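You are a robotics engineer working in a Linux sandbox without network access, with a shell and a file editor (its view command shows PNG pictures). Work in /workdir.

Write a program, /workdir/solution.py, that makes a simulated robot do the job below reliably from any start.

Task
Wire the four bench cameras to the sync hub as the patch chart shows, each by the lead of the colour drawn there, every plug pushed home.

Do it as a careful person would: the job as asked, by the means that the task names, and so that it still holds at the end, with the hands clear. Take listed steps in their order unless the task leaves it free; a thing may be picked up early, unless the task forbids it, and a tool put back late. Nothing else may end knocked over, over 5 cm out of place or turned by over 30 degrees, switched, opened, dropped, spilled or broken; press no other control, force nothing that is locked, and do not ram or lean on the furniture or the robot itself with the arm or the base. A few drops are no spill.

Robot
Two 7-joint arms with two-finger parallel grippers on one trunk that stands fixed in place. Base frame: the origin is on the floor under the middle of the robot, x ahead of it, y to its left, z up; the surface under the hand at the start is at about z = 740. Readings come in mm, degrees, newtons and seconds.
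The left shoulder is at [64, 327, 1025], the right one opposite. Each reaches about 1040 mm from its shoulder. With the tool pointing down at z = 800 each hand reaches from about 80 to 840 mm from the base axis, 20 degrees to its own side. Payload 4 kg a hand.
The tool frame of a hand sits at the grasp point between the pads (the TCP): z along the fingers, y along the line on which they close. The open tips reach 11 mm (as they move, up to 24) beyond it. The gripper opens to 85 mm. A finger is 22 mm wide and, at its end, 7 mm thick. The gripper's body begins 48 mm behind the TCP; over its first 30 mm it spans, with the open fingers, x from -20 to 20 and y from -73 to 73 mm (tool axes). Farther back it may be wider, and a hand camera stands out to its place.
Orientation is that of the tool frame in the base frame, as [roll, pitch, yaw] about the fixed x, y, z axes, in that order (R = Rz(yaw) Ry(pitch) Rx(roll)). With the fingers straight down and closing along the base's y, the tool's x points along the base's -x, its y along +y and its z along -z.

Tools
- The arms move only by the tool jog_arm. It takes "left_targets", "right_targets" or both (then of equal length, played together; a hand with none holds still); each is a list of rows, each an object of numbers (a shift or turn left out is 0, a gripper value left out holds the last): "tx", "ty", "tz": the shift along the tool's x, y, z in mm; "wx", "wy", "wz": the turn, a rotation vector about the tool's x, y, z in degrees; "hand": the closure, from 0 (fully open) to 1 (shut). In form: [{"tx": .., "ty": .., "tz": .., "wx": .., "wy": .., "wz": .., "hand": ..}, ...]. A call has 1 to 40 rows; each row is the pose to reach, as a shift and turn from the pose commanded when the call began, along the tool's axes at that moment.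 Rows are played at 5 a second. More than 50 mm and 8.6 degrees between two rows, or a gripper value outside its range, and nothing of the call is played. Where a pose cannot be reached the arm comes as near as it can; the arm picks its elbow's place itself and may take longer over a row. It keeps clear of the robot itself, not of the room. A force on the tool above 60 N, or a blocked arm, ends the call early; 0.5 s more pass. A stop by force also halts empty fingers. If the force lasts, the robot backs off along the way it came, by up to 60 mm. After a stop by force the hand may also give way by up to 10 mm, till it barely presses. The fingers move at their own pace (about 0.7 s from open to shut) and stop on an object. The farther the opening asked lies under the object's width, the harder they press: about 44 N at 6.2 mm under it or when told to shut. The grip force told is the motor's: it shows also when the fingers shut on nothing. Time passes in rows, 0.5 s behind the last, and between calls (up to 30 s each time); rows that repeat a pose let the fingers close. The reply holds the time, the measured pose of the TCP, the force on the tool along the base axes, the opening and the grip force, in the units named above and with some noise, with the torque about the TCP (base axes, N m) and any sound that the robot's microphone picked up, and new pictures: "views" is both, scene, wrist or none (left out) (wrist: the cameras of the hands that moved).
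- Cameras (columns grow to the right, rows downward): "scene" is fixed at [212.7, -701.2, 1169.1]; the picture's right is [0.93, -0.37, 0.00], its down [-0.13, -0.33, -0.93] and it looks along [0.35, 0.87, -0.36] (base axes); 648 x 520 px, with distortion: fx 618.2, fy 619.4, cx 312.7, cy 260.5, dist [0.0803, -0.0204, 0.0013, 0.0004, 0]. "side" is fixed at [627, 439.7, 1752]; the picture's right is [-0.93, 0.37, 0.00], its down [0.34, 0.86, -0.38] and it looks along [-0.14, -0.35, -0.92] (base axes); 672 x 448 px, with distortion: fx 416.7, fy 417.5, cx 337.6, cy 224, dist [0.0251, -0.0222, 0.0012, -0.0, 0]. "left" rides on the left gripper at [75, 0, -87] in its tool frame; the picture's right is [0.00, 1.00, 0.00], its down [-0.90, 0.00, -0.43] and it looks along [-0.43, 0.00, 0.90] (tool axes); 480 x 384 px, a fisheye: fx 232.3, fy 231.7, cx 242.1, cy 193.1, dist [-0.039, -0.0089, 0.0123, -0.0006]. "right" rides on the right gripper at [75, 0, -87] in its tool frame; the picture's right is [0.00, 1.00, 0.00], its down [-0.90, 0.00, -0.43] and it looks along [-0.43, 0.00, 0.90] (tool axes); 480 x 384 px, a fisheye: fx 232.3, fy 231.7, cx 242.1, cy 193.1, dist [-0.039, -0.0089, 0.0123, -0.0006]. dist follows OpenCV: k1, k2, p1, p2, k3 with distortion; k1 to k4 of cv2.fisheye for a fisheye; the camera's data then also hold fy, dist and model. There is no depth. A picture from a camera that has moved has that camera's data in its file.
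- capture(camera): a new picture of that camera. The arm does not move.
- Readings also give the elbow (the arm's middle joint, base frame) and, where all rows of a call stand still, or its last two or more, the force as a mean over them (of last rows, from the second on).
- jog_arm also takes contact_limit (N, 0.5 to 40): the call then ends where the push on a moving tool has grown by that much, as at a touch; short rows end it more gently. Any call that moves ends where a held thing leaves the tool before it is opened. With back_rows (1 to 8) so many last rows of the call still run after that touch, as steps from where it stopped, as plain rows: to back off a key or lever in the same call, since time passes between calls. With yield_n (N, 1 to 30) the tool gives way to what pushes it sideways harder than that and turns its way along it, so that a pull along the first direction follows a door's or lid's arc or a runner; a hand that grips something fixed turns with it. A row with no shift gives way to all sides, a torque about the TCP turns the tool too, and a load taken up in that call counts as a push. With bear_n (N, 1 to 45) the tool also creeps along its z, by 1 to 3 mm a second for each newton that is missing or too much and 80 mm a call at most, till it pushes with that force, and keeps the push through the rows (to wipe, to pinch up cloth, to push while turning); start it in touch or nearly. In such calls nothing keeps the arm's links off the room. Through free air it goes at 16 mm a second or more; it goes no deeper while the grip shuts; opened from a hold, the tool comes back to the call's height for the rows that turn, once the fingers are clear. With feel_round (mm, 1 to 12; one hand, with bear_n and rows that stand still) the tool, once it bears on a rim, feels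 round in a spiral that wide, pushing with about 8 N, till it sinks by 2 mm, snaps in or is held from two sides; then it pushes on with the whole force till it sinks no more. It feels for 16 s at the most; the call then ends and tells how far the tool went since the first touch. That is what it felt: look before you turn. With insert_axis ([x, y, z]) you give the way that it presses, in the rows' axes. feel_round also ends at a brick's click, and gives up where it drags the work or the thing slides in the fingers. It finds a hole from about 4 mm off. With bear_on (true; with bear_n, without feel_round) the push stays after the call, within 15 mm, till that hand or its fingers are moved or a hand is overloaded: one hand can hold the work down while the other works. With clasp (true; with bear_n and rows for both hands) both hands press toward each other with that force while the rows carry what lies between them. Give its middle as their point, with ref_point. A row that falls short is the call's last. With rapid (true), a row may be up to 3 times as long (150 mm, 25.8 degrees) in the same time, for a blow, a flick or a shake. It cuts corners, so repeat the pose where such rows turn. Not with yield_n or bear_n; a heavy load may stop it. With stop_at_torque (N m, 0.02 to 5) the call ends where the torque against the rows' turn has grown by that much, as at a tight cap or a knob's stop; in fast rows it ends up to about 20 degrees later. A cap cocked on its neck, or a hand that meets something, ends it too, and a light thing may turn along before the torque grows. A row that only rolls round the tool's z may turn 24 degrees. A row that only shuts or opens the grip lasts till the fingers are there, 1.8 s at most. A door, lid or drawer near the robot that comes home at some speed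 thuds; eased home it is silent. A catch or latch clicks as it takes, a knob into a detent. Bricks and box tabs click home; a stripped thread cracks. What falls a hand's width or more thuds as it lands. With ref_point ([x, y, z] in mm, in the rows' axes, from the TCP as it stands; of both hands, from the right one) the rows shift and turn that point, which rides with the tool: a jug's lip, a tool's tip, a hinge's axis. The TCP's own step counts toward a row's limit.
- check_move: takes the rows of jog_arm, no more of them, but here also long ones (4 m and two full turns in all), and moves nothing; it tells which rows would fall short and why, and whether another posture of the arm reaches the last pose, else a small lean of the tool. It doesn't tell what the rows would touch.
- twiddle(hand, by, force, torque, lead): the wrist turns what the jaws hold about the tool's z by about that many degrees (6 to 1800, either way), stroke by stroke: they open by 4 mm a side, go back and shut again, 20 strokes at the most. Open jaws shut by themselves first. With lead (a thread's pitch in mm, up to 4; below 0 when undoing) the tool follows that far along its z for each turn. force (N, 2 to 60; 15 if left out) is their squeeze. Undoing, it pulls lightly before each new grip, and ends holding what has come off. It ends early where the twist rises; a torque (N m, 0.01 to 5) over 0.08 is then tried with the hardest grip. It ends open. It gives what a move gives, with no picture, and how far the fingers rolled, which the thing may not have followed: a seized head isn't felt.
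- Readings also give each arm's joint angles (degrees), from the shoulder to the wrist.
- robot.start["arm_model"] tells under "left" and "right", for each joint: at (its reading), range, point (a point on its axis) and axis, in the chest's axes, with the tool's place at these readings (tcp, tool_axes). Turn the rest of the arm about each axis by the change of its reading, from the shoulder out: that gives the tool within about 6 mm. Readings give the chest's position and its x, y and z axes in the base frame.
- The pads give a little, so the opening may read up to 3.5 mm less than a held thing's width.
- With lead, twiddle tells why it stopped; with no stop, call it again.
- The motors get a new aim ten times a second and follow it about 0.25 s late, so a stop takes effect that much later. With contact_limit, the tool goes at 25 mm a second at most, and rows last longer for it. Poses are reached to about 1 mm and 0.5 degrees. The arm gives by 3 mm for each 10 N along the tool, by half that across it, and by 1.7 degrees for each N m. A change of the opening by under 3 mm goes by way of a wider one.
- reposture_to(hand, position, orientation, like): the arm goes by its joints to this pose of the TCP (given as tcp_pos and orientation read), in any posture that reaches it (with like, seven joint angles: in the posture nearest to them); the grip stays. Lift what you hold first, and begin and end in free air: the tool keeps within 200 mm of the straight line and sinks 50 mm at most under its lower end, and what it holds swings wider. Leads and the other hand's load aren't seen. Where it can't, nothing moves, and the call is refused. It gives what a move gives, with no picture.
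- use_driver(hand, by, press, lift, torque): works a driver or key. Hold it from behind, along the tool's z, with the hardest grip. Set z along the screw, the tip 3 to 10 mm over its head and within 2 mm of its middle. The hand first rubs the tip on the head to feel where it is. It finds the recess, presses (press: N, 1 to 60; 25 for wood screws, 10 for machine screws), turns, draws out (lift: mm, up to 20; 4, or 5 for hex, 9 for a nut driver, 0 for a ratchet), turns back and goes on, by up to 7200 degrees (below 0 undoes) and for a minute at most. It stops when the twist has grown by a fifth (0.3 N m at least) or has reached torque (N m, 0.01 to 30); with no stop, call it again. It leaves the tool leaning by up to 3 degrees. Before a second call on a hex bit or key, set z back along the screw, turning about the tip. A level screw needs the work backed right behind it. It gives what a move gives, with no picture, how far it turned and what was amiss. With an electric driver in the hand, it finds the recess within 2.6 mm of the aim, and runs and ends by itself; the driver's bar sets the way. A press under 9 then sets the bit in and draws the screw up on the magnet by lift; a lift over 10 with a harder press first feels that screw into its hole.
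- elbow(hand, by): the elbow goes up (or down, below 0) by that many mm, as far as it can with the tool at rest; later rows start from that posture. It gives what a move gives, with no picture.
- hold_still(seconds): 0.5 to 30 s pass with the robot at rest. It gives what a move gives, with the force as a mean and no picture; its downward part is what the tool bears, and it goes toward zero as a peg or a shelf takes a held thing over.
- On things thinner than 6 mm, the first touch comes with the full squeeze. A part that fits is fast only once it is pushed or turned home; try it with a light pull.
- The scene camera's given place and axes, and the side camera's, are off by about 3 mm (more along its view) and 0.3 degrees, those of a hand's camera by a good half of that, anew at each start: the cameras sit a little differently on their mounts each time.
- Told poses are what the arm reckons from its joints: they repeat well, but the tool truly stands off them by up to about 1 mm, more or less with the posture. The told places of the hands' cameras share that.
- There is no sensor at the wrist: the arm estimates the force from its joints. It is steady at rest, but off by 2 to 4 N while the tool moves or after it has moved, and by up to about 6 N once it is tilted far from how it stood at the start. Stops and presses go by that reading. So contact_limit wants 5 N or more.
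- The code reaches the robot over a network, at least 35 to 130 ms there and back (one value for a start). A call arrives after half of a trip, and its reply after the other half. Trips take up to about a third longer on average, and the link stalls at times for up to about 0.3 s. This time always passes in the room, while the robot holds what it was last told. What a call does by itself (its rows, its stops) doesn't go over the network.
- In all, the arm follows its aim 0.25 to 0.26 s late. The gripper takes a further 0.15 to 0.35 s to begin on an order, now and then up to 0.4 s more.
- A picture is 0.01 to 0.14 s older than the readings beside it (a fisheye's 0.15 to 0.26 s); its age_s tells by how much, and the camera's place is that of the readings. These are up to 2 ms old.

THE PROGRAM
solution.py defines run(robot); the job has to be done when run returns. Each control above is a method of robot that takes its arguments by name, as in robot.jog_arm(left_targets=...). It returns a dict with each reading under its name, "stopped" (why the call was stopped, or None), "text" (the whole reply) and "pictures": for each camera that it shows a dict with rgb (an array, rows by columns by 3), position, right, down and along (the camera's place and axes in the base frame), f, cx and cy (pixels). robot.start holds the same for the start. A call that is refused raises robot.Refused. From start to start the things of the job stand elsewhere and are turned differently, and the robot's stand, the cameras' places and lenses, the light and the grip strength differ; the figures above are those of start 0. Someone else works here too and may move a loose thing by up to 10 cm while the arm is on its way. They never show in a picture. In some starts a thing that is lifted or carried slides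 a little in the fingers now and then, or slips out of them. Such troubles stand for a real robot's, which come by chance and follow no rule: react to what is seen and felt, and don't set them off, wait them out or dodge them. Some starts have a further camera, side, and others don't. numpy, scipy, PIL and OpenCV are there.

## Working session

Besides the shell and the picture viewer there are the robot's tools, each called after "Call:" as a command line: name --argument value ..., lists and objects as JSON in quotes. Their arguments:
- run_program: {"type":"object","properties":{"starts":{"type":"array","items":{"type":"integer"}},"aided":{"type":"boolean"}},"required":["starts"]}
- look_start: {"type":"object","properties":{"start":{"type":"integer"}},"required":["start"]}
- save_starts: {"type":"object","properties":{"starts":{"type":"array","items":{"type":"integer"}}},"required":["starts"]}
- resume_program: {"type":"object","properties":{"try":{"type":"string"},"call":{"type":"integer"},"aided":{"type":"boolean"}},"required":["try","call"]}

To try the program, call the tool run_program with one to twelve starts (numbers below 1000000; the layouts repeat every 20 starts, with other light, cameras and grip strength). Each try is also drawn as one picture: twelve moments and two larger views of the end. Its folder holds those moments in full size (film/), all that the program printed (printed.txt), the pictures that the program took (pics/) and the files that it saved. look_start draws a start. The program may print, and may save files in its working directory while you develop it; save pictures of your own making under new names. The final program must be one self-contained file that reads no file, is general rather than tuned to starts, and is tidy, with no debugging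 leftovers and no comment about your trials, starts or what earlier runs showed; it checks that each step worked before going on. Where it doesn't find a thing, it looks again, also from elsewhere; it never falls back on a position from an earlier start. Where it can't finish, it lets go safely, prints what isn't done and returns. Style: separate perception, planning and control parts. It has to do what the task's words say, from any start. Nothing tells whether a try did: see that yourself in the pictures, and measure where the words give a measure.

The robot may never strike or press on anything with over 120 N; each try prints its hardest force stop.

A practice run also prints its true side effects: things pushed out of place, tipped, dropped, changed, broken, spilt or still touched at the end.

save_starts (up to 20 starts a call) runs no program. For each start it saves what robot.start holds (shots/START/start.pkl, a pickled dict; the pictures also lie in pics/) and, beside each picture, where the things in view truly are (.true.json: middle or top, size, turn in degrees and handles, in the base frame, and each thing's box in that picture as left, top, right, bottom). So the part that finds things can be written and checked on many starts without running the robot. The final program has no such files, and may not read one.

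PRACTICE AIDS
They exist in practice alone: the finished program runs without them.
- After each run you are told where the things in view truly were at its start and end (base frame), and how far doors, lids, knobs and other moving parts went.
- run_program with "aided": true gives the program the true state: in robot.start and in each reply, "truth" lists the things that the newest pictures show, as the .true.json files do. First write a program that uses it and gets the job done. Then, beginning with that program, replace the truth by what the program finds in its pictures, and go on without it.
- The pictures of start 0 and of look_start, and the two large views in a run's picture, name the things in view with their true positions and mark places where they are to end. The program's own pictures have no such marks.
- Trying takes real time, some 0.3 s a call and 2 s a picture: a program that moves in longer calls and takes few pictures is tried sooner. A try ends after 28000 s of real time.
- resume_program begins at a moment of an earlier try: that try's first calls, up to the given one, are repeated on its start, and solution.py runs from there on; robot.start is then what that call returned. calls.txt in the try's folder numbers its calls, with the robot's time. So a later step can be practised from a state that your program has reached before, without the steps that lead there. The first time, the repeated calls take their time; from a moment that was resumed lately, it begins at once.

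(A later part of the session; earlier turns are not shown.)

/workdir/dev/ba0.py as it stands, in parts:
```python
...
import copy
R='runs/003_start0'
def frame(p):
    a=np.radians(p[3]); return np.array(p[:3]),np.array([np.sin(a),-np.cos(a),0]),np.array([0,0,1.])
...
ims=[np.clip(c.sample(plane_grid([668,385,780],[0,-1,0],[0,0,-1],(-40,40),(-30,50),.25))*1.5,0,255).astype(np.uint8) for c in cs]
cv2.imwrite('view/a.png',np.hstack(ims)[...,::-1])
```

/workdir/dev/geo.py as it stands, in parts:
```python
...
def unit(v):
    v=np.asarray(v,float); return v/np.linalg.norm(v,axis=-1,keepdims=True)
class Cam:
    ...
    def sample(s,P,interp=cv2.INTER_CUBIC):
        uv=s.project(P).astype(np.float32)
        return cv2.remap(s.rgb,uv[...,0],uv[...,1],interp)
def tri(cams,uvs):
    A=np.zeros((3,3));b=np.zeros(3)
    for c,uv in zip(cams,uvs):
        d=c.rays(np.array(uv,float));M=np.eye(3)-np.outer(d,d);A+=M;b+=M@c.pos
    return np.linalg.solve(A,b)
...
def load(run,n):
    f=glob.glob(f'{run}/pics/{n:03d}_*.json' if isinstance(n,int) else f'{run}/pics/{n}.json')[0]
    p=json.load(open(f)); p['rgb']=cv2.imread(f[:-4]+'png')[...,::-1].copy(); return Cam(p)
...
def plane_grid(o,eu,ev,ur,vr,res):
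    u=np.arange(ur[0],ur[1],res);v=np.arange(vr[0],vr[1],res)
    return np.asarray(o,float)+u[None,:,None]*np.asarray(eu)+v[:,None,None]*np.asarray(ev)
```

Call:
run_program --starts '[0,19]'

```text
start 0: the program ran to its end; ended at 69 s after 32 calls; force stops 0; side effects: none; picture: runs/005_start0/film.png
truly, at the start (base frame, mm): yellow patch lead middle [402.0, 71.0, 744.0]; yellow plug middle [516.0, 150.0, 746.0], turned -67.0 degrees; yellow plug middle [506.0, 99.0, 747.0], turned -55.0 degrees; red patch lead middle [470.0, -242.0, 743.0]; red plug middle [560.0, -149.0, 746.0], turned -62.0 degrees; red plug middle [598.0, -219.0, 746.0], turned -62.0 degrees; green patch lead middle [475.0, 428.0, 743.0]; green plug middle [604.0, 422.0, 746.0], turned -111.0 degrees; green plug middle [576.0, 347.0, 746.0], turned -111.0 degrees; blue patch lead middle [493.0, -32.0, 743.0]; blue plug middle [610.0, 23.0, 746.0], turned -79.0 degrees; blue plug middle [620.0, -56.0, 746.0], turned -83.0 degrees
truly, at the end (base frame, mm): yellow patch lead middle [402.0, 71.0, 744.0]; yellow plug middle [516.0, 150.0, 746.0], turned -67.0 degrees; yellow plug middle [506.0, 99.0, 747.0], turned -55.0 degrees; red patch lead middle [470.0, -242.0, 743.0]; red plug middle [560.0, -149.0, 746.0], turned -62.0 degrees; red plug middle [598.0, -219.0, 746.0], turned -62.0 degrees; green patch lead middle [475.0, 428.0, 743.0]; green plug middle [604.0, 422.0, 746.0], turned -111.0 degrees; green plug middle [576.0, 347.0, 746.0], turned -111.0 degrees; blue patch lead middle [493.0, -32.0, 743.0]; blue plug middle [610.0, 23.0, 746.0], turned -79.0 degrees; blue plug middle [620.0, -56.0, 746.0], turned -83.0 degrees
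 err 2 1 [  1  40 -45  86  42  58 123] [ 325  331 1352] 
left 18.9 (580, -100, 0) err 2 0 [ 29  53 -39  56  44  73 116] [ 356  175 1281] 
left 21.2 (420, 0, 35) err 2 1 [ 30  34 -35  90  37  67  69] [ 268  219 1374] 
left 23.7 (420, 0, -35) err 3 1 [  6  34 -57 103  44  50 133] [ 288  316 1378] 
left 25.9 (420, 380, 0) err 1 1 [-67  20 -69 124  29  37 159] [ 105  458 1423] 
left 27.3 (420, 380, -30) err 1 0 [-75  40 -89 121  46  52 174] [ 116  592 1350] 
left 30.7 (420, 380, 80) err 0 1 [-32  22 -47 114  36  58  65] [ 185  415 1418] 
left 33.3 (580, 400, 0) err 0 0 [-48  44 -67  96  51  57 147] [ 243  549 1334] 
left 35.4 (580, 100, 0) err 1 0 [ -4  45 -57  86  53  64 116] [ 351  358 1328] 
left 37.5 (350, 250, 0) err 1 0 [-57  17 -90 132  39  41 120] [ 111  432 1430] 
left 39.4 (450, 250, 0) err 1 0 [-38  27 -71 118  46  48 121] [ 203  454 1401] 
{'stopped': None, 'text': 'left hand would fall short: row 4 (row 4: joint 6, 7 at its end (1 is at the shoulder); short by 491.0 mm and 88.0 degrees; no clear posture reaches the last pose from here)', 'left hand would fall short': 'row 4 (row 4: joint 6, 7 at its end (1 is at the shoulder); short by 491.0 mm and 88.0 degrees; no clear posture reaches the last pose from here)', 'pictures': {}}
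{'stopped': None, 'text': 'every row is in reach', 'every row is in reach': '', 'pictures': {}}
left 41.7 (400, 400, 0) err 1 0 [-79  30 -87 126  46  46 144] [  88  535 1391] 
right 43.2 (500, -300, 0) err 0 0 [-33  25 -51 112  34  42 144] [ 199 -429 1409] 
right 44.8 (500, -300, 36) err 0 1 [-50  40 -75 109  44  51 174] [ 221 -540 1352] 
right 46.4 (580, -100, 0) err 2 0 [  2  40 -46  86  44  58 121] [ 327 -330 1350] 
right 48.0 (580, 100, 0) err 3 0 [ 29  54 -40  56  46  74 115] [ 357 -174 1279] 
right 50.5 (420, 0, -35) err 1 0 [ 29  34 -36  90  38  67  67] [ 268 -221 1374] 
right 53.7 (420, 0, 35) err 2 0 [  5  34 -58 104  46  50 132] [ 291 -318 1377] 
right 55.8 (420, -380, 0) err 2 0 [-67  21 -70 124  32  37 157] [ 106 -465 1421] 
right 57.2 (420, -380, 30) err 2 0 [-75  42 -91 121  49  53 172] [ 119 -603 1340] 
right 60.6 (420, -380, -80) err 2 0 [-33  22 -49 114  38  58  64] [ 185 -420 1416] 
right 63.3 (580, -450, 0) err 2 0 [-54  46 -68  94  52  58 153] [ 228 -576 1322] 
right 65.5 (580, -100, 0) err 1 0 [ -4  45 -59  86  54  64 115] [ 354 -360 1325] 
right 68.1 (350, -250, 0) err 1 0 [-57  18 -91 132  41  42 118] [ 119 -443 1426] 
right 69.4 (450, -250, 0) err 2 0 [-39  29 -72 118  49  48 120] [ 208 -461 1396]

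start 19: the program ran to its end; ended at 76 s after 32 calls; force stops 0; side effects: none; picture: runs/005_start19/film.png
truly, at the start (base frame, mm): yellow patch lead middle [481.0, 126.0, 743.0]; yellow plug middle [610.0, 133.0, 746.0], turned -105.0 degrees; yellow plug middle [590.0, 56.0, 746.0], turned -105.0 degrees; red patch lead middle [472.0, -286.0, 743.0]; red plug middle [611.0, -273.0, 746.0], turned -126.0 degrees; red plug middle [565.0, -339.0, 746.0], turned -126.0 degrees; green patch lead middle [466.0, 291.0, 743.0]; green plug middle [593.0, 318.0, 746.0], turned -96.0 degrees; green plug middle [584.0, 238.0, 746.0], turned -96.0 degrees; blue patch lead middle [426.0, -163.0, 743.0]; blue plug middle [551.0, -130.0, 746.0], turned -93.0 degrees; blue plug middle [546.0, -210.0, 746.0], turned -93.0 degrees
truly, at the end (base frame, mm): yellow patch lead middle [481.0, 126.0, 743.0]; yellow plug middle [610.0, 133.0, 746.0], turned -105.0 degrees; yellow plug middle [590.0, 56.0, 746.0], turned -105.0 degrees; red patch lead middle [472.0, -286.0, 743.0]; red plug middle [611.0, -273.0, 746.0], turned -126.0 degrees; red plug middle [565.0, -339.0, 746.0], turned -126.0 degrees; green patch lead middle [466.0, 291.0, 743.0]; green plug middle [593.0, 318.0, 746.0], turned -96.0 degrees; green plug middle [584.0, 238.0, 746.0], turned -96.0 degrees; blue patch lead middle [426.0, -163.0, 743.0]; blue plug middle [551.0, -130.0, 746.0], turned -93.0 degrees; blue plug middle [546.0, -210.0, 746.0], turned -93.0 degrees
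173 1279] 
left 28.6 (420, 0, 35) err 1 0 [ 31  34 -34  90  36  67  68] [ 264  216 1375] 
left 31.0 (420, 0, -35) err 1 0 [  6  34 -58 103  45  51 133] [ 291  315 1376] 
left 33.3 (420, 380, 0) err 1 0 [-66  20 -69 124  30  37 158] [ 106  459 1423] 
left 35.4 (420, 380, -30) err 1 11 [-74  29 -80 122  37  42 171] [ 105  521 1397] stopped in row 4 (left hand): the arm was blocked (upper arm on something outside); the commanded pose is now the measured one
left 38.5 (420, 380, 80) err 1 0 [-28  20 -41 114  34  56  68] [ 181  401 1422] 
left 41.1 (580, 400, 0) err 0 0 [-46  41 -62  96  46  54 151] [ 240  530 1348] 
left 43.0 (580, 100, 0) err 0 0 [ -2  43 -52  86  49  62 118] [ 341  346 1337] 
left 45.0 (350, 250, 0) err 1 0 [-58  10 -85 132  28  36 133] [  85  390 1441] 
left 46.2 (450, 250, 0) err 1 0 [-34  24 -63 118  41  44 127] [ 192  430 1412] 
{'stopped': None, 'text': 'left hand would fall short: row 4 (row 4: joint 6, 7 at its end (1 is at the shoulder); short by 502.0 mm and 90.0 degrees; no clear posture reaches the last pose from here)', 'left hand would fall short': 'row 4 (row 4: joint 6, 7 at its end (1 is at the shoulder); short by 502.0 mm and 90.0 degrees; no clear posture reaches the last pose from here)', 'pictures': {}}
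{'stopped': None, 'text': 'every row is in reach', 'every row is in reach': '', 'pictures': {}}
left 47.7 (400, 400, 0) err 2 0 [-79  24 -81 126  37  40 155] [  81  493 1412] 
right 49.8 (500, -300, 0) err 1 0 [-33  24 -51 112  34  42 144] [ 197 -430 1410] 
right 51.3 (500, -300, 36) err 2 0 [-51  40 -76 109  44  52 174] [ 220 -541 1352] 
right 52.9 (580, -100, 0) err 0 0 [  1  40 -46  86  44  58 121] [ 327 -333 1350] 
right 54.6 (580, 100, 0) err 1 0 [ 29  53 -40  56  46  74 115] [ 358 -175 1279] 
right 56.9 (420, 0, -35) err 0 0 [ 30  35 -36  90  38  68  68] [ 269 -219 1373] 
right 59.2 (420, 0, 35) err 1 0 [  5  34 -58 103  46  51 132] [ 292 -317 1376] 
right 61.4 (420, -380, 0) err 1 0 [-67  20 -70 124  32  38 157] [ 106 -461 1422] 
right 62.7 (420, -380, 30) err 1 0 [-75  42 -91 121  48  53 172] [ 119 -600 1342] 
right 66.2 (420, -380, -80) err 0 0 [-33  22 -49 114  37  58  64] [ 183 -419 1417] 
right 68.7 (580, -450, 0) err 1 0 [-54  46 -68  94  51  59 153] [ 229 -575 1323] 
right 71.6 (580, -100, 0) err 1 0 [ -5  45 -59  86  54  65 115] [ 353 -362 1325] 
right 74.3 (350, -250, 0) err 1 0 [-57  18 -91 132  40  42 118] [ 117 -441 1427] 
right 76.2 (450, -250, 0) err 1 0 [-38  28 -72 118  48  48 120] [ 207 -458 1398]
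```

```bash
cd /workdir; for D in $(ls -d runs/* | tail -2); do cat $D/printed.txt | cut -c1-1200; done
```

```text
7.4 [-24.7, 4.8, -40.3, 110.1, 9.2, 51.9, 160.3] [439.7, 260.1, 1019.5] [179.8, 15.2, 179.7] chest axes: [[1.0, 0.0, 0.0], [0.0, 1.0, 0.0], [0.0, 0.0, 1.0]]
9.8 [-24.7, 4.8, -40.0, 109.9, 8.5, 52.2, 160.6] [440.0, -260.0, 1020.4] [179.8, 15.0, 179.7] chest axes: [[1.0, 0.0, 0.0], [0.0, 1.0, 0.0], [0.0, 0.0, 1.0]]
right 12.0 (400, -420, 0) err 1 1 [-76  16 -67 125  22  35 176] [  79 -442 1430] 
left 13.2 (500, 300, 0) err 0 0 [-22  20 -34 112  22  38 155] [ 188  389 1421] 
left 14.8 (500, 300, -36) err 1 0 [-50  39 -74 109  43  50 176] [ 218  535 1357] 
left 17.1 (580, 100, 0) err 2 1 [  1  40 -45  86  42  58 123] [ 325  331 1352] 
left 18.9 (580, -100, 0) err 2 0 [ 29  53 -39  56  44  73 116] [ 356  175 1281] 
left 21.2 (420, 0, 35) err 2 1 [ 30  34 -35  90  37  67  69] [ 268  219 1374] 
left 23.7 (420, 0, -35) err 3 1 [  6  34 -57 103  44  50 133] [ 288  316 1378] 
left 25.9 (420, 380, 0) err 1 1 [-67  20 -69 124  29  37 159] [ 105  458 1423] 
left 27.3 (420, 380, -30) err 1 0 [-75  40 -89 121  46  52 174] [ 116  592 1350] 
left 30.7 (420, 380, 80) err 0 1 [-32  22 -47 114  36  58  65] [ 185  415 1418] 
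left 33.3 (580, 400, 0) err 0 0 [-48  44 -67  96  51  57 147] [ 243  549 1334] 
left 35.4 (580, 100, 0) err 1 0 [ -4  45 -57  86  53  64 116] [ 351  358 1328] 
left 37.5 (350, 250, 0) err 1 0 [-57  17 -90 132  39  41 120] [ 111  432 1430] 
left 39.4 (450, 250, 0) err 1 0 [-38  27 -71 118  46  48 121] [ 203  454 1401] 
{'stopped': None, 'text': 'left hand would fall short: row 4 (row 4: joint 6, 7 at its end (1 is at the shoulder); short by 491.0 mm and 88.0 degrees; no clear posture reaches the last pose from here)', 'left hand would fall short': 'row 4 (row 4: joint 6, 7 at its end (1 is at the shoulder); short by 491.0 mm and 88.0 degrees; no clear posture reaches the last pose from here)', 'pictures': {}}
{'stopped': None, 'text': 'every row is in reach', 'every row is in reach': '', 'pictures': {}}
left 41.7 (400, 400, 0) err 1 0 [-79  30 -87 126  46  46 144] [  88  535 1391] 
right 43.2 (500, -300, 0) err 0 0 [-33  25 -51 112  34  42 144] [ 199 -429 1409] 
right 44.8 (500, -300, 36) err 0 1 [-50  40 -75 109  44  51 174] [ 221 -540 1352] 
right 46.4 (580, -100, 0) err 2 0 [  2  40 -46  86  44  58 121] [ 327 -330 1350] 
right 48.0 (580, 100, 0) err 3 0 [ 29  54 -40  56  46  74 115] [ 357 -174 1279] 
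right 50.5 (420, 0, -35) err 1 0 [ 29  34 -36  90  38  67  67] [ 268 -221 1374] 
right 53.7 (420, 0, 35) err 2 0 [  5  34 -58 104  46  50 132] [ 291 -318 1377] 
right 55.8 (420, -380, 0) err 2 0 [-67  21 -70 124  32  37 157] [ 106 -465 1421] 
right 57.2 (420, -380, 30) err 2 0 [-75  42 -91 121  49  53 172] [ 119 -603 1340] 
right 60.6 (420, -380, -80) err 2 0 [-33  22 -49 114  38  58  64] [ 185 -420 1416] 
right 63.3 (580, -450, 0) err 2 0 [-54  46 -68  94  52  58 153] [ 228 -576 1322] 
right 65.5 (580, -100, 0) err 1 0 [ -4  45 -59  86  54  64 115] [ 354 -360 1325] 
right 68.1 (350, -250, 0) err 1 0 [-57  18 -91 132  41  42 118] [ 119 -443 1426] 
right 69.4 (450, -250, 0) err 2 0 [-39  29 -72 118  49  48 120] [ 208 -461 1396] 
2.2 [-23.6, 4.5, -38.7, 110.1, 8.5, 52.0, 160.8] [440.0, 261.0, 1020.2] [-180.0, 15.2, -179.9] chest axes: [[1.0, 0.0, -0.0001], [0.0, 1.0, 0.0], [0.0001, 0.0, 1.0]]
18.8 [-23.4, 4.7, -38.6, 110.0, 8.5, 52.0, 160.7] [440.0, -260.0, 1019.7] [179.9, 15.0, 179.9] chest axes: [[1.0, 0.0, 0.0], [0.0, 1.0, 0.0], [0.0, 0.0, 1.0]]
right 20.9 (400, -420, 0) err 0 0 [-76  16 -67 125  21  35 175] [  79 -442 1430] 
left 22.2 (500, 300, 0) err 2 0 [-21  20 -33 112  21  38 155] [ 188  385 1422] 
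left 23.7 (500, 300, -36) err 2 0 [-50  39 -74 109  43  50 175] [ 219  535 1356] 
left 25.3 (580, 100, 0) err 2 0 [  2  40 -45  86  43  58 122] [ 326  330 1351] 
left 26.9 (580, -100, 0) err 2 0 [ 29  53 -40  55  45  74 116] [ 357  173 1279] 
left 28.6 (420, 0, 35) err 1 0 [ 31  34 -34  90  36  67  68] [ 264  216 1375] 
left 31.0 (420, 0, -35) err 1 0 [  6  34 -58 103  45  51 133] [ 291  315 1376] 
left 33.3 (420, 380, 0) err 1 0 [-66  20 -69 124  30  37 158] [ 106  459 1423] 
left 35.4 (420, 380, -30) err 1 11 [-74  29 -80 122  37  42 171] [ 105  521 1397] stopped in row 4 (left hand): the arm was blocked (upper arm on something outside); the commanded pose is now the measured one
left 38.5 (420, 380, 80) err 1 0 [-28  20 -41 114  34  56  68] [ 181  401 1422] 
left 41.1 (580, 400, 0) err 0 0 [-46  41 -62  96  46  54 151] [ 240  530 1348] 
left 43.0 (580, 100, 0) err 0 0 [ -2  43 -52  86  49  62 118] [ 341  346 1337] 
left 45.0 (350, 250, 0) err 1 0 [-58  10 -85 132  28  36 133] [  85  390 1441] 
left 46.2 (450, 250, 0) err 1 0 [-34  24 -63 118  41  44 127] [ 192  430 1412] 
{'stopped': None, 'text': 'left hand would fall short: row 4 (row 4: joint 6, 7 at its end (1 is at the shoulder); short by 502.0 mm and 90.0 degrees; no clear posture reaches the last pose from here)', 'left hand would fall short': 'row 4 (row 4: joint 6, 7 at its end (1 is at the shoulder); short by 502.0 mm and 90.0 degrees; no clear posture reaches the last pose from here)', 'pictures': {}}
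{'stopped': None, 'text': 'every row is in reach', 'every row is in reach': '', 'pictures': {}}
left 47.7 (400, 400, 0) err 2 0 [-79  24 -81 126  37  40 155] [  81  493 1412] 
right 49.8 (500, -300, 0) err 1 0 [-33  24 -51 112  34  42 144] [ 197 -430 1410] 
right 51.3 (500, -300, 36) err 2 0 [-51  40 -76 109  44  52 174] [ 220 -541 1352] 
right 52.9 (580, -100, 0) err 0 0 [  1  40 -46  86  44  58 121] [ 327 -333 1350] 
right 54.6 (580, 100, 0) err 1 0 [ 29  53 -40  56  46  74 115] [ 358 -175 1279] 
right 56.9 (420, 0, -35) err 0 0 [ 30  35 -36  90  38  68  68] [ 269 -219 1373] 
right 59.2 (420, 0, 35) err 1 0 [  5  34 -58 103  46  51 132] [ 292 -317 1376] 
right 61.4 (420, -380, 0) err 1 0 [-67  20 -70 124  32  38 157] [ 106 -461 1422] 
right 62.7 (420, -380, 30) err 1 0 [-75  42 -91 121  48  53 172] [ 119 -600 1342] 
right 66.2 (420, -380, -80) err 0 0 [-33  22 -49 114  37  58  64] [ 183 -419 1417] 
right 68.7 (580, -450, 0) err 1 0 [-54  46 -68  94  51  59 153] [ 229 -575 1323] 
right 71.6 (580, -100, 0) err 1 0 [ -5  45 -59  86  54  65 115] [ 353 -362 1325] 
right 74.3 (350, -250, 0) err 1 0 [-57  18 -91 132  40  42 118] [ 117 -441 1427] 
right 76.2 (450, -250, 0) err 1 0 [-38  28 -72 118  48  48 120] [ 207 -458 1398] 
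```

```bash
cd /workdir; cat > dev/tex.py <<'E'
import sys;sys.path.insert(0,'dev')
from geo import *
R='runs/003_start0'
def L(n):
    c=load(R,n); c.pos=c.pos+np.array([1.04,.77,1.42])@c.R; c.R=Rot.from_rotvec([.04,.04,.04],degrees=True).as_matrix()@c.R; return c
def grid(im,ur,vr,res,step=10):
    im=np.clip(im*1.5,0,255).astype(np.uint8)
    for u in np.arange(np.ceil(ur[0]/step)*step,ur[1],step):
        x=int((u-ur[0])/res); im[::4,x]=(0,255,255) if u else (255,0,0)
        if u%(2*step)==0: cv2.putText(im,str(int(u)),(x+2,10),0,.35,(255,255,0))
    for v in np.arange(np.ceil(vr[0]/step)*step,vr[1],step):
        y=int((v-vr[0])/res); im[y,::4]=(0,255,255) if v else (255,0,0); cv2.putText(im,str(int(v)),(0,y-2),0,.35,(255,255,0))
    return im
def tex(ns,o,eu,ev,ur,vr,res,step=10):
    ims=[L(n).sample(plane_grid(o,eu,ev,ur,vr,res)).astype(float) for n in ns]
    return grid(np.percentile(ims,70,axis=0),ur,vr,res,step)
H=np.array([660.92,79.12,781.7]);C=np.array([661,-111,781.6])
a=tex([11,14,16,18,23,25,27],H,[0,-1,0],[0,0,-1],(-120,120),(-35,50),.2)
b=tex([2,4,11,9,30],H+[0,0,26.3],[0,-1,0],[-1,0,0],(-120,120),(-100,10),.2)
c=tex([32,34,37,39],C,[0,-1,0],[0,0,-1],(-70,70),(-35,50),.2)
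d=tex([32,51],C+[0,0,20.4],[0,-1,0],[-1,0,0],(-70,70),(-100,10),.2)
cv2.imwrite('view/a.png',np.vstack([np.hstack([a,c]),np.hstack([b,d])])[...,::-1])
c2,c4,c7=L(2),L(4),L(7)
def u1(x,y): return np.array([479-x%480,383-y%384])
P=np.array([tri([c2,c4,c7],[u1(*p) for p in q]) for q in [[(161,215),(629,214),(1102,181)],[(311,216),(803,217),(1264,201)],[(205,161),(679,151),(1150,125)],[(331,195),(825,192),(1294,176)],[(113,253),(578,264),(1060,222)],[(362,254),(857,266),(1330,267)],[(269,145),(753,130),(1220,111)]]])
print(P.round(1)); m=P.mean(0); n=np.linalg.svd(P-m)[2][2]; print(n,np.degrees(np.arctan2(n[1],n[0])),np.degrees(np.arcsin(n[2])),(P-m)@n)
n*=np.sign(n[0]); eu=unit(np.cross(n,[0,0,1]));ev=np.cross(n,eu); o=(P[0]+P[1])/2;print(o,eu,ev)
cv2.imwrite('view/b.png',tex([2,4,7],o,eu,ev,(-230,230),(-250,90),.33,20)[...,::-1])
E
python3 dev/tex.py
```

```text
[[ 881.3  222.3  896.3]
 [ 872.4  -12.8  898.1]
 [ 919.4  151.9  973.7]
 [ 886.5  -47.   928.1]
 [ 842.5  311.6  830.4]
 [ 829.7 -103.7  840.6]
 [ 928.6   52.2  997.6]]
[ 0.86290744 -0.03744231 -0.50397304] -2.484555782434311 -30.26320402650692 [ 2.34046183  2.56678651 -1.13072373  0.88794783 -1.27746276 -1.92715612
 -1.45985355]
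[876.8273732  104.71053208 897.21338453] [-0.04335009 -0.99905994  0.        ] [-0.50349927  0.02184728 -0.86371939]
```

View /workdir/view/a.png

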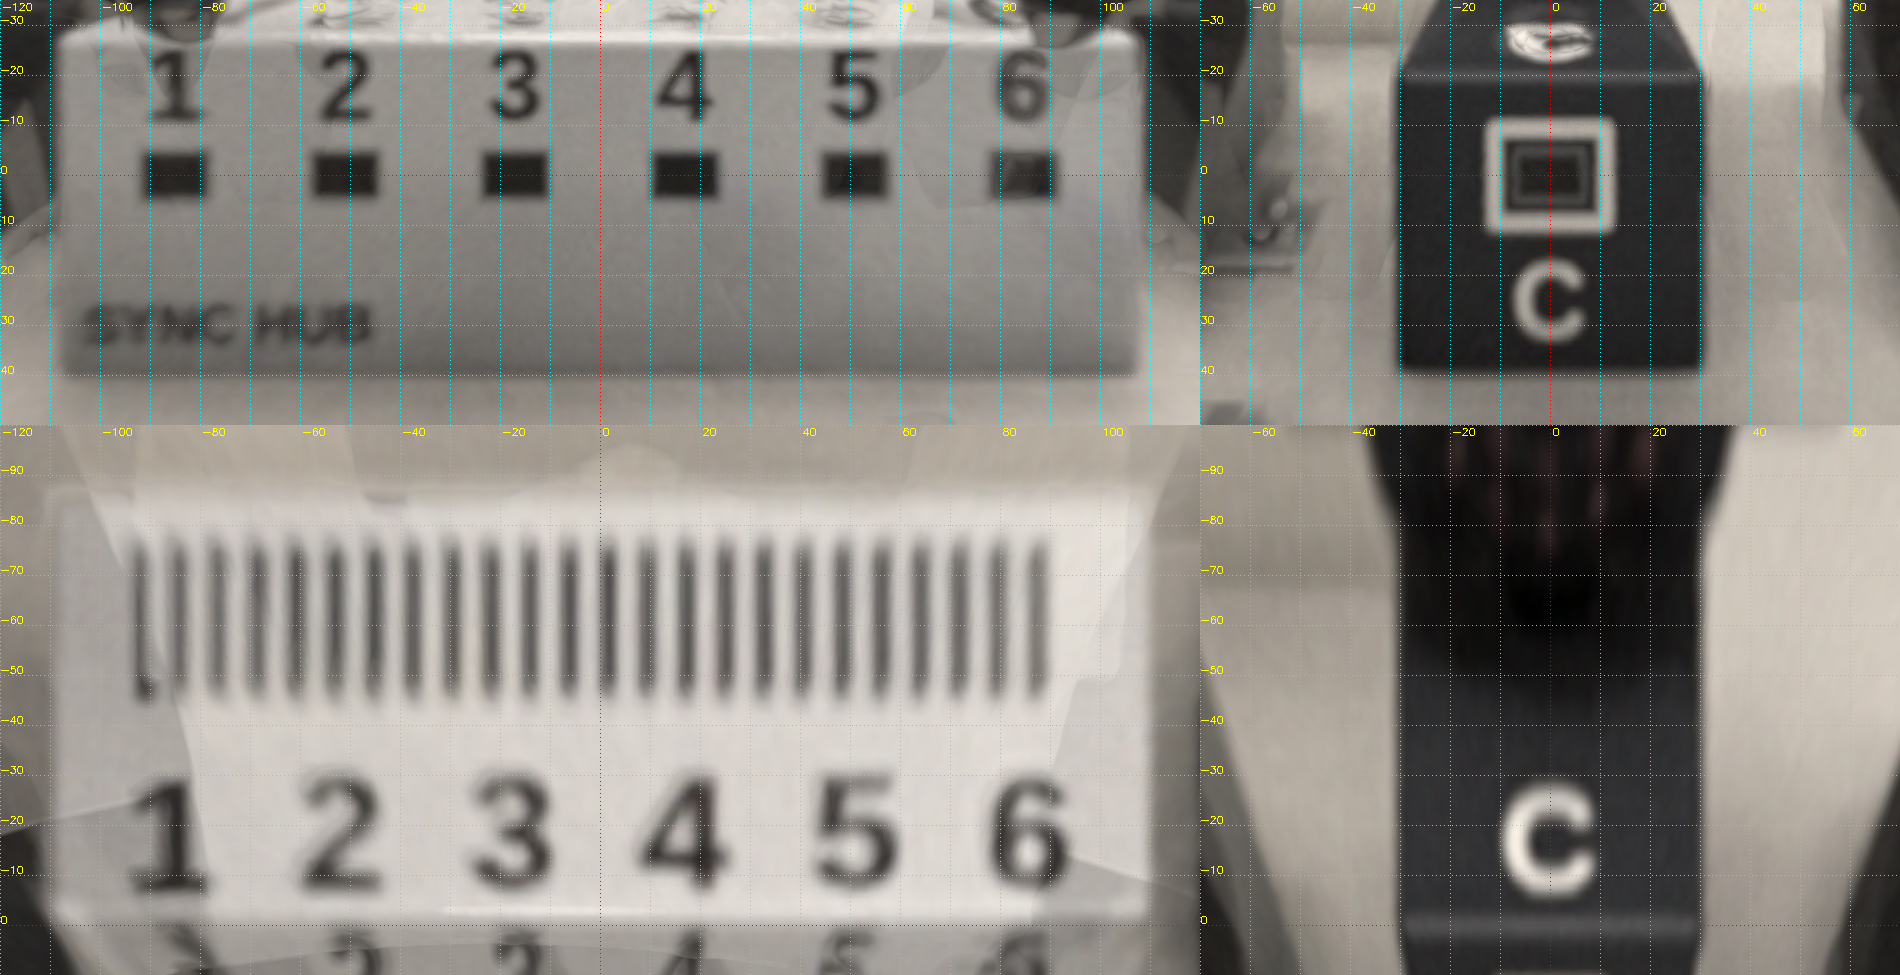

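View /workdir/view/b.png

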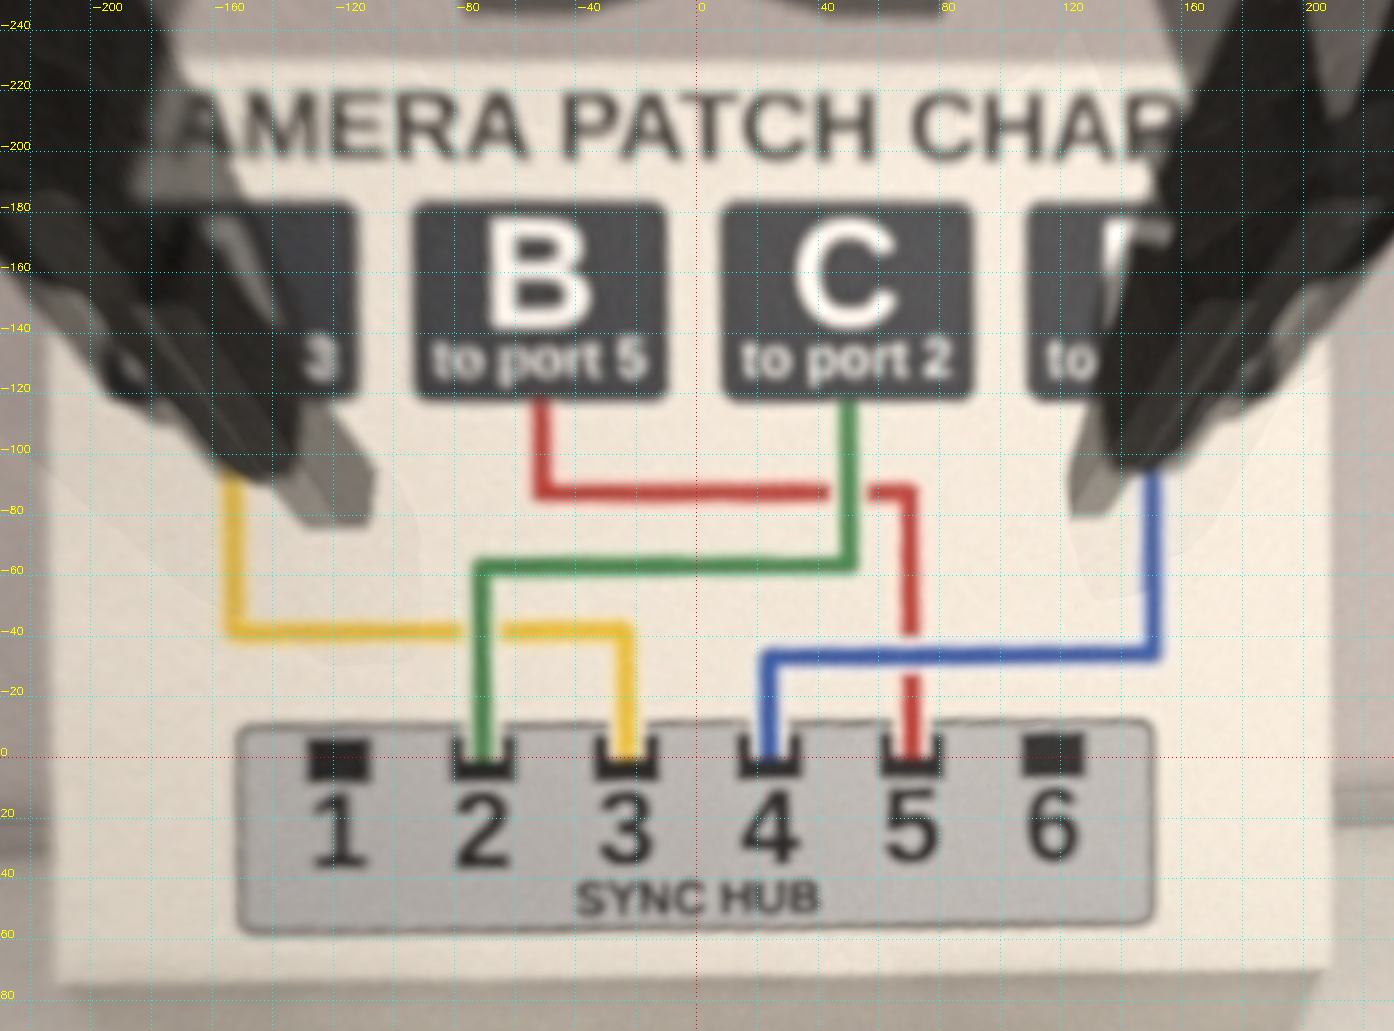

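```bash
cd /workdir; mkdir -p parts; cat > parts/10_geometry.py <<'E'
"""Wire the bench cameras to the sync hub as the patch chart shows.

Lengths are in mm, angles in degrees, forces in N; places are in the base frame.
"""
import itertools
from dataclasses import dataclass, field

import cv2
import numpy as np
from scipy import ndimage
from scipy.optimize import least_squares, linear_sum_assignment
from scipy.spatial import cKDTree
from scipy.spatial.transform import Rotation

# ======================================================================================
# Geometry and the sizes of the parts
# ======================================================================================

UP = np.array([0.0, 0.0, 1.0])
SIDES = {"left": 1, "right": -1}
TABLE_Z = 740.0

SOCKET_Z = TABLE_Z + 41.7
PORT_COUNT, PORT_PITCH, PORT_SIZE = 6, 34.0, (12.8, 8.8)
FRAME_OUTER, FRAME_INNER = (25.8, 22.6), (18.4, 15.0)  # white frame round a camera's socket
LETTERS = "ABCD"

# A plug's frame: origin in the middle of the body's front, x toward the nose, z up.
BODY_LENGTH, BODY_WIDTH, BODY_HEIGHT = 27.0, 15.0, 13.0
NOSE_LENGTH, BOOT_LENGTH, CABLE_RADIUS = 12.0, 14.0, 2.3

CAMERA_IN_TOOL = np.array([75.0, 0.0, -87.0])
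FINGER_REACH, FINGER_WIDTH, FINGER_THICKNESS, FULL_OPENING = 24.3, 22.0, 7.0, 85.0


def unit(v):
    v = np.asarray(v, float)
    return v / (np.linalg.norm(v, axis=-1, keepdims=True) + 1e-12)


def wrap(angle):
    return (angle + 180.0) % 360.0 - 180.0


def turn(axes, angles):
    return Rotation.from_euler(axes, angles, degrees=True).as_matrix()


@dataclass
class Pose:
    """A place and the axes (columns) of a frame."""

    p: np.ndarray
    R: np.ndarray

    @staticmethod
    def level(p, yaw=0.0):
        return Pose(np.array(p, float), turn("z", yaw))

    @property
    def yaw(self):
        return float(np.degrees(np.arctan2(-self.R[0, 1], self.R[1, 1])))

    def __matmul__(self, other):
        return Pose(self.world(other.p), self.R @ other.R)

    def inverse(self):
        return Pose(-self.p @ self.R, self.R.T)

    def world(self, points):
        return np.asarray(points, float) @ self.R.T + self.p

    def local(self, points):
        return (np.asarray(points, float) - self.p) @ self.R

    def shifted(self, x=0.0, y=0.0, z=0.0):
        return Pose(self.world([x, y, z]), self.R)

    def moved(self, by):
        return Pose(self.p + by, self.R)

    def gap(self, other):
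        """Distance and angle to another pose."""
        angle = Rotation.from_matrix(self.R.T @ other.R).magnitude()
        return float(np.linalg.norm(self.p - other.p)), float(np.degrees(angle))

    def toward(self, other, share):
        spin = Rotation.from_matrix(self.R.T @ other.R).as_rotvec()
        return Pose(self.p + share * (other.p - self.p),
                    self.R @ Rotation.from_rotvec(share * spin).as_matrix())


def tool_axes(yaw, tilt):
    """Fingers down, leaning forward by tilt; the hand's camera looks toward yaw."""
    return turn("z", yaw) @ turn("y", 180.0 - tilt)


def tool_for_camera(place, yaw, tilt):
    """The tool pose that puts the hand's camera at a place."""
    axes = tool_axes(yaw, tilt)
    return Pose(np.asarray(place, float) - axes @ CAMERA_IN_TOOL, axes)


def box_corners(xs, ys, zs):
    return np.array(list(itertools.product(xs, ys, zs)), float)

E
cat > parts/20_view.py <<'E'

# ======================================================================================
# Perception: pictures
# ======================================================================================


class View:
    """One picture with its camera model; a hand's picture knows what the gripper hides."""

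    def __init__(self, picture, tool=None, opening=FULL_OPENING):
        self.rgb = np.asarray(picture["rgb"], np.uint8)
        self.gray = self.rgb.astype(np.float32).mean(axis=2)
        u, _, vt = np.linalg.svd(np.array([picture[k] for k in ("right", "down", "along")], float))
        self.told = Pose(np.array(picture["position"], float), (u @ vt).T)
        self.pose = self.told
        self.focal = np.array([picture["f"], picture.get("fy", picture["f"])], float)
        self.centre = np.array([picture["cx"], picture["cy"]], float)
        self.dist = np.array(picture.get("dist", np.zeros(5)), float)
        self.fisheye = picture.get("model") == "fisheye"
        self.tool = tool
        self.clear = self._clear_part(opening)

    def correct(self, mount):
        """Apply the camera's mounting error: a shift and a turn in its own axes."""
        spin = Rotation.from_rotvec(mount[3:], degrees=True).as_matrix()
        self.pose = self.told @ Pose(np.asarray(mount[:3], float), spin)
        return self

    def project(self, points):
        q = self.pose.local(points)
        x, y, z = q[..., 0], q[..., 1], q[..., 2]
        if self.fisheye:
            radius = np.hypot(x, y) + 1e-9
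            angle = np.minimum(np.arctan2(radius, z), 1.5)
            scale = angle * np.polyval([*self.dist[3::-1], 1.0], angle * angle) / radius
            a, b = x * scale, y * scale
        else:
            k1, k2, p1, p2, k3 = self.dist
            x, y = (np.clip(v / np.maximum(z, 1e-3), -1.5, 1.5) for v in (x, y))
            r2 = x * x + y * y
            gain = 1 + r2 * (k1 + r2 * (k2 + r2 * k3))
            a = x * gain + 2 * p1 * x * y + p2 * (r2 + 2 * x * x)
            b = y * gain + 2 * p2 * x * y + p1 * (r2 + 2 * y * y)
        return np.stack([a, b], axis=-1) * self.focal + self.centre

    @staticmethod
    def read(image, pixels):
        """Values of an image at pixel places of any shape; zero outside it."""
        pixels = np.asarray(pixels, np.float32)
        grid = pixels.reshape(-1, pixels.shape[-2], 2)
        values = cv2.remap(image, grid, None, cv2.INTER_LINEAR)
        return values.reshape(pixels.shape[:-1] + image.shape[2:])

    def sample(self, image, points):
        """Values of an image at points in the room, and whether the camera sees them."""
        pixels = self.project(points)
        return self.read(image, pixels), self.read(self.clear, pixels) > 0.99

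    def _clear_part(self, opening):
        clear = np.ones(self.gray.shape, np.float32)
        if self.fisheye:
            rows, cols = np.indices(clear.shape)
            clear[np.hypot(cols - self.centre[0], rows - self.centre[1]) > 1.02 * self.focal[0]] = 0
        if self.tool is not None:
            for corners in gripper_parts(opening):
                edges = np.linspace(corners[:, None], corners[None], 5).reshape(-1, 3)
                hull = cv2.convexHull(self.project(self.tool.world(edges)).astype(np.int32))
                cv2.fillConvexPoly(clear, hull, 0.0)
        return clear


def gripper_parts(opening):
    """Convex pieces, in the tool frame, that enclose the gripper as its camera sees it."""
    half = opening / 2
    tip = FINGER_REACH + 3.0 - 13.0 * (opening / FULL_OPENING) ** 2
    parts = [box_corners((-40, 40), (-45, 45), (-110, -70)),
             box_corners((-22, 22), (-40, 40), (-80, -47))]
    for sign in (1, -1):
        pad = box_corners((-13, 13), (half - 2.5, half + 18), (tip - 45, tip))
        link = np.vstack([box_corners((-22, 22), (half - 2.5, half + 36), (tip - 50, tip - 36)),
                          box_corners((-22, 22), (4, 75), (-80, -52))])
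        parts += [pad * [1, sign, 1], link * [1, sign, 1]]
    return parts

E
cat > parts/30_fixtures.py <<'E'

# ======================================================================================
# Perception: the hub, the cameras and the chart
# ======================================================================================


class Sketch:
    """A drawing of a flat face: u runs to the right and v up the face, from its origin."""

    STEP = 0.5

    def __init__(self, u_range, v_range, shade):
        self.u0, self.v1 = u_range[0], v_range[1]
        size = (int(np.ptp(v_range) / self.STEP), int(np.ptp(u_range) / self.STEP))
        self.image = np.full(size, shade, np.float32)

    def _patch(self, u, v, width, height):
        col = round((u - width / 2 - self.u0) / self.STEP)
        row = round((self.v1 - v - height / 2) / self.STEP)
        return self.image[max(row, 0):row + round(height / self.STEP),
                          max(col, 0):col + round(width / self.STEP)]

    def box(self, u, v, width, height, shade):
        self._patch(u, v, width, height)[:] = shade

    def glyph(self, char, u, v, height, shade):
        canvas = np.zeros((160, 160), np.uint8)
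        cv2.putText(canvas, char, (30, 125), cv2.FONT_HERSHEY_SIMPLEX, 4, 255, 18)
        x, y, w, h = cv2.boundingRect(canvas)
        patch = self._patch(u, v, height * (0.9 if char.isalpha() else w / h * 0.92), height)
        ink = cv2.resize(canvas[y:y + h, x:x + w], patch.shape[::-1], interpolation=cv2.INTER_AREA)
        patch += ink / 255.0 * (shade - patch)


class Pattern:
    """The look of a fixture, whose frame has x into its front, y to the left and z up.

    Each face is (sketch, x and z of its origin, its lean back from upright).
    """

    def __init__(self, faces, step):
        self.step = step
        rows, profile = [], []
        for sketch, (x, z), lean in faces:
            blurred = cv2.GaussianBlur(sketch.image, None, 0.5 * step / Sketch.STEP)
            stride = round(step / Sketch.STEP)
            rows.append(blurred[stride // 2::stride, stride // 2::stride])
            v = sketch.v1 - (np.arange(len(rows[-1])) + 0.5) * step
            a = np.radians(lean)
            profile.append(np.stack([x + v * np.sin(a), 0 * v, z + v * np.cos(a)], axis=1))
        self.image, self.profile = np.vstack(rows), np.vstack(profile)
        self.first_y = -faces[0][0].u0 - step / 2

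    def points(self, pose, extra=0):
        """The pattern's points at a pose, with so many more columns to each side."""
        columns = np.arange(-extra, self.image.shape[1] + extra)
        ys = self.first_y - columns * self.step
        return pose.world(self.profile[:, None] + ys[None, :, None] * np.array([0, 1.0, 0]))

    def match(self, views, pose, extra=0):
        """Correlation with the pictures for each sideways shift of the pose, left to right."""
        points = self.points(pose, extra)
        ones = np.ones_like(self.image)
        total, weight = 0.0, 0.0
        for view in views:
            shade, seen = view.sample(view.gray, points)
            seen = seen.astype(np.float32)
            shade = np.log(shade + 20) * seen
            n, sx, sxx, st, stt, sxt = (
                cv2.matchTemplate(a, b, cv2.TM_CCORR)[0].astype(float) for a, b in
                ((seen, ones), (shade, ones), (shade ** 2, ones), (seen, self.image),
                 (seen, self.image ** 2), (shade, self.image)))
            n = np.maximum(n, 1.0)
            spread = np.abs((sxx - sx * sx / n + 1e-3 * n) * (stt - st * st / n + 1e-4 * n))
            share = (n / self.image.size) ** 2
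            total = total + share * (sxt - sx * st / n) / np.sqrt(spread + 1e-9)
            weight = weight + share
        return total / np.maximum(weight, 0.7)

    def search(self, views, around, depth, width, yaws, count=1):
        """The best matches, as (score, pose), within a depth and a width of a pose."""
        extra = int(width / self.step)
        found = []
        for yaw in yaws:
            for x in np.arange(-depth, depth + 0.1, self.step):
                line = Pose.level(around.world([x, 0, 0]), around.yaw + yaw)
                scores = self.match(views, line, extra)
                peaks = np.flatnonzero(scores == ndimage.maximum_filter1d(scores, 15))
                for k in peaks[np.argsort(-scores[peaks])[:count]]:
                    found.append((scores[k], line.shifted(y=(extra - k) * self.step)))
        best = []
        for score, pose in sorted(found, key=lambda f: -f[0]):
            if len(best) < count and all(pose.gap(b)[0] > 50 for _, b in best):
                best.append((score, pose))
        return sorted((self.polish(views, pose) for _, pose in best), key=lambda f: -f[0])

    def polish(self, views, pose):
        """Climb to the nearest best match."""
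        best = self.match(views, pose)[0]
        for size in (1.0, 0.5, 0.25):
            moves = np.vstack([np.eye(3), -np.eye(3)]) * size * [self.step, self.step, 2.0]
            for _ in range(12):
                trials = [Pose.level(pose.world([x, y, 0]), pose.yaw + a) for x, y, a in moves]
                scores = [self.match(views, trial)[0] for trial in trials]
                if max(scores) <= best:
                    break
                best, pose = max(scores), trials[int(np.argmax(scores))]
        return best, pose


def port_offset(port, pitch=PORT_PITCH):
    """How far a port lies to the right of the middle of its row."""
    return (port - (PORT_COUNT + 1) / 2) * pitch


def hub_pattern():
    top, front = Sketch((-105, 105), (2, 86), 1.0), Sketch((-105, 105), (-18, 27), 0.8)
    top.box(-3, 59, 184, 32, 0.62)
    for port in range(1, PORT_COUNT + 1):
        u = port_offset(port)
        top.glyph(str(port), u, 16.5, 22, 0.15)
        front.glyph(str(port), u, 17.7, 13.5, 0.15)
        front.box(u, 0, *PORT_SIZE, 0.1)
    return Pattern([(top, (0, 28), 90), (front, (0, 0), 0)], 3.0)


def camera_pattern(letter=None):
    """A camera's base, with one letter or with a blend of all."""
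    faces = []
    for v_range, origin, lean, v, height in (((0, 36), (0, 21), 90, 16.5, 21.5),
                                             ((-40, 20), (0, 0), 0, -25, 16)):
        sketches = [Sketch((-28, 28), v_range, 0.0) for _ in letter or LETTERS]
        for sketch, char in zip(sketches, letter or LETTERS):
            sketch.glyph(char, 0, v, height, 1.0)
        sketch.image = np.mean([s.image for s in sketches], axis=0)
        faces.append((sketch, origin, lean))
    front = faces[1][0]
    front.box(0, 0, *FRAME_OUTER, 1.0)
    front.box(0, 0, *FRAME_INNER, 0.1)
    return Pattern(faces, 1.0 if letter else 2.0)


CHART_LEAN, CHART_Z, CHART_PORT_PITCH = 30.0, TABLE_Z + 157.0, 47.2
CHART_BOXES = (-151.5, -50.5, 50.5, 151.5)


def chart_pattern():
    """The chart's boxes, without its wiring; the origin is the middle of its row of ports."""
    sheet = Sketch((-204, 204), (-68, 196), 1.0)
    sheet.box(0, -22.5, 302, 69, 0.72)
    for port in range(1, PORT_COUNT + 1):
        u = port_offset(port, CHART_PORT_PITCH)
        sheet.box(u, -1, 21, 14, 0.25)
        sheet.glyph(str(port), u, -23, 25, 0.1)
    for u in CHART_BOXES:
        sheet.box(u, 150.5, 84, 65, 0.1)
        sheet.box(u, 159, 30, 34, 0.55)
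        sheet.box(u, 130, 70, 10, 0.45)
    return Pattern([(sheet, (0, 0), CHART_LEAN)], 4.0)


def chart_letter_pattern(letter):
    box = Sketch((-30, 30), (139, 181), 0.0)
    box.glyph(letter, 0, 159, 36, 1.0)
    return Pattern([(box, (0, 0), CHART_LEAN)], 2.0)


def assign_letters(views, poses, pattern_of):
    """Give each pose one of the letters; returns the poses by letter and the worst match."""
    patterns = [pattern_of(letter) for letter in LETTERS]
    scores = np.array([[max(pattern.match(views, pose.shifted(x=x), 2).max() for x in (-1.5, 0, 1.5))
                        for pattern in patterns] for pose in poses])
    rows, cols = linear_sum_assignment(-scores)
    return {LETTERS[c]: poses[r] for r, c in zip(rows, cols)}, scores[rows, cols].min()

E
cat > parts/70_arm.py <<'E'

# ======================================================================================
# Control: one arm
# ======================================================================================


class Arm:
    """Moves one hand by poses in the base frame and takes its pictures."""

    def __init__(self, robot, side):
        self.robot, self.side, self.sign = robot, side, SIDES[side]
        self.reply = robot.start
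        self.aim = self.pose
        self.mount = np.zeros(6)

    def _reading(self, name):
        return self.reply[f"{self.side}_{name}"]

    @property
    def pose(self):
        return Pose(np.array(self._reading("tcp_pos"), float),
                    turn("xyz", self._reading("orientation")))

    @property
    def force(self):
        return np.array(self._reading("contact_force"), float)

    @property
    def joints(self):
        return np.array(self._reading("joint angles"), float)

    @property
    def opening(self):
        return float(self._reading("width"))

    def _rows(self, path, step, spin):
        rows, start = [], self.aim
        for goal in path:
            distance, angle = start.gap(goal)
            count = int(max(1, np.ceil(distance / step), np.ceil(angle / spin)))
            for k in range(1, count + 1):
                row = self.aim.inverse() @ start.toward(goal, k / count)
                values = [*row.p, *Rotation.from_matrix(row.R).as_rotvec(degrees=True)]
                rows.append(dict(zip(("tx", "ty", "tz", "wx", "wy", "wz"), map(float, values))))
            start = goal
        return rows

    def move(self, *path, step=40.0, spin=8.0, opening=None, rest=0, **options):
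        """Go through the poses; returns whether the call ran to its end."""
        rows = self._rows(path, step, spin)
        rows += [dict(rows[-1]) for _ in range(rest)]
        if opening is not None:
            for row in rows:
                row["hand"] = closure(opening)
        self.reply = self.robot.jog_arm(**{f"{self.side}_targets": rows}, **options)
        self.aim = path[-1]
        distance, angle = self.pose.gap(self.aim)
        if self.reply["stopped"] or distance > 3 or angle > 1.5:
            self.aim = self.pose
        return not self.reply["stopped"]

    def look(self):
        picture = self.robot.capture(camera=self.side)["pictures"][self.side]
        return View(picture, self.pose, self.opening).correct(self.mount)


def closure(opening):
    return float(np.interp(opening, [0, 15, 26, 43, 60, 85], [1, 0.82, 0.7, 0.5, 0.3, 0]))

E
cat > dev/dbg_save.py <<'E'

import pickle as _pk
_look=Arm.look; _n=[0]
def _look2(self):
    r=self.robot.capture(camera=self.side); pic=r["pictures"][self.side]
    v=View(pic,self.pose,self.opening).correct(self.mount)
    _n[0]+=1; v.n=_n[0]
    _pk.dump(dict(pic={k:x for k,x in pic.items()},tool=(self.pose.p,self.pose.R),opening=self.opening,mount=self.mount,side=self.side,truth=r.get('truth'),t=self.reply['t']),open(f'v{_n[0]:03d}.pkl','wb'))
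    return v
Arm.look=_look2
E
cat parts/10* parts/20* parts/30* parts/70* dev/dbg_save.py > solution.py; cat >> solution.py <<'E'
def run(robot):
    arms=[Arm(robot,s) for s in SIDES]
    for A in arms:
        if A.joints[6]<0 or A.joints[1]<0:
            A.reply=robot.reposture_to(hand=A.side,position=list(map(float,A.pose.p)),orientation=[180,0,180],like=[-10,20,-40,90,15,75,150]); A.aim=A.pose
            print(A.reply['t'],A.joints,A.reply['stopped'])
    arms.sort(key=lambda A:abs(A.pose.p[1]))
    views=[]
    for A in arms:
        A.move(tool_for_camera([350,170*A.sign,1080],0,28),rest=2); views.append(A.look()); print(A.joints,A.reply[A.side+'_elbow'])
    import time;t=time.process_time()
    s,hub=hub_pattern().search(views,Pose.level([640,0,SOCKET_Z]),190,330,(-12,-6,0,6,12))[0]
    print('hub',s,hub.p,hub.yaw,time.process_time()-t)
    arms.sort(key=lambda A:-A.sign*hub.p[1])
    for A in arms:
        A.move(tool_for_camera(hub.world([-190,230*A.sign,190]),hub.yaw,20),rest=2); A.look(); print(A.joints,A.reply[A.side+'_elbow'])
        A.move(tool_for_camera(hub.world([-190,200*A.sign,300]),hub.yaw,0),rest=2); A.look(); print(A.joints,A.reply[A.side+'_elbow'])
        A.move(tool_for_camera(hub.world([-140,150*A.sign,320]),hub.yaw-10*A.sign,55),rest=2); A.look(); print(A.joints,A.reply[A.side+'_elbow'])
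E
```

```text
(no output)
```

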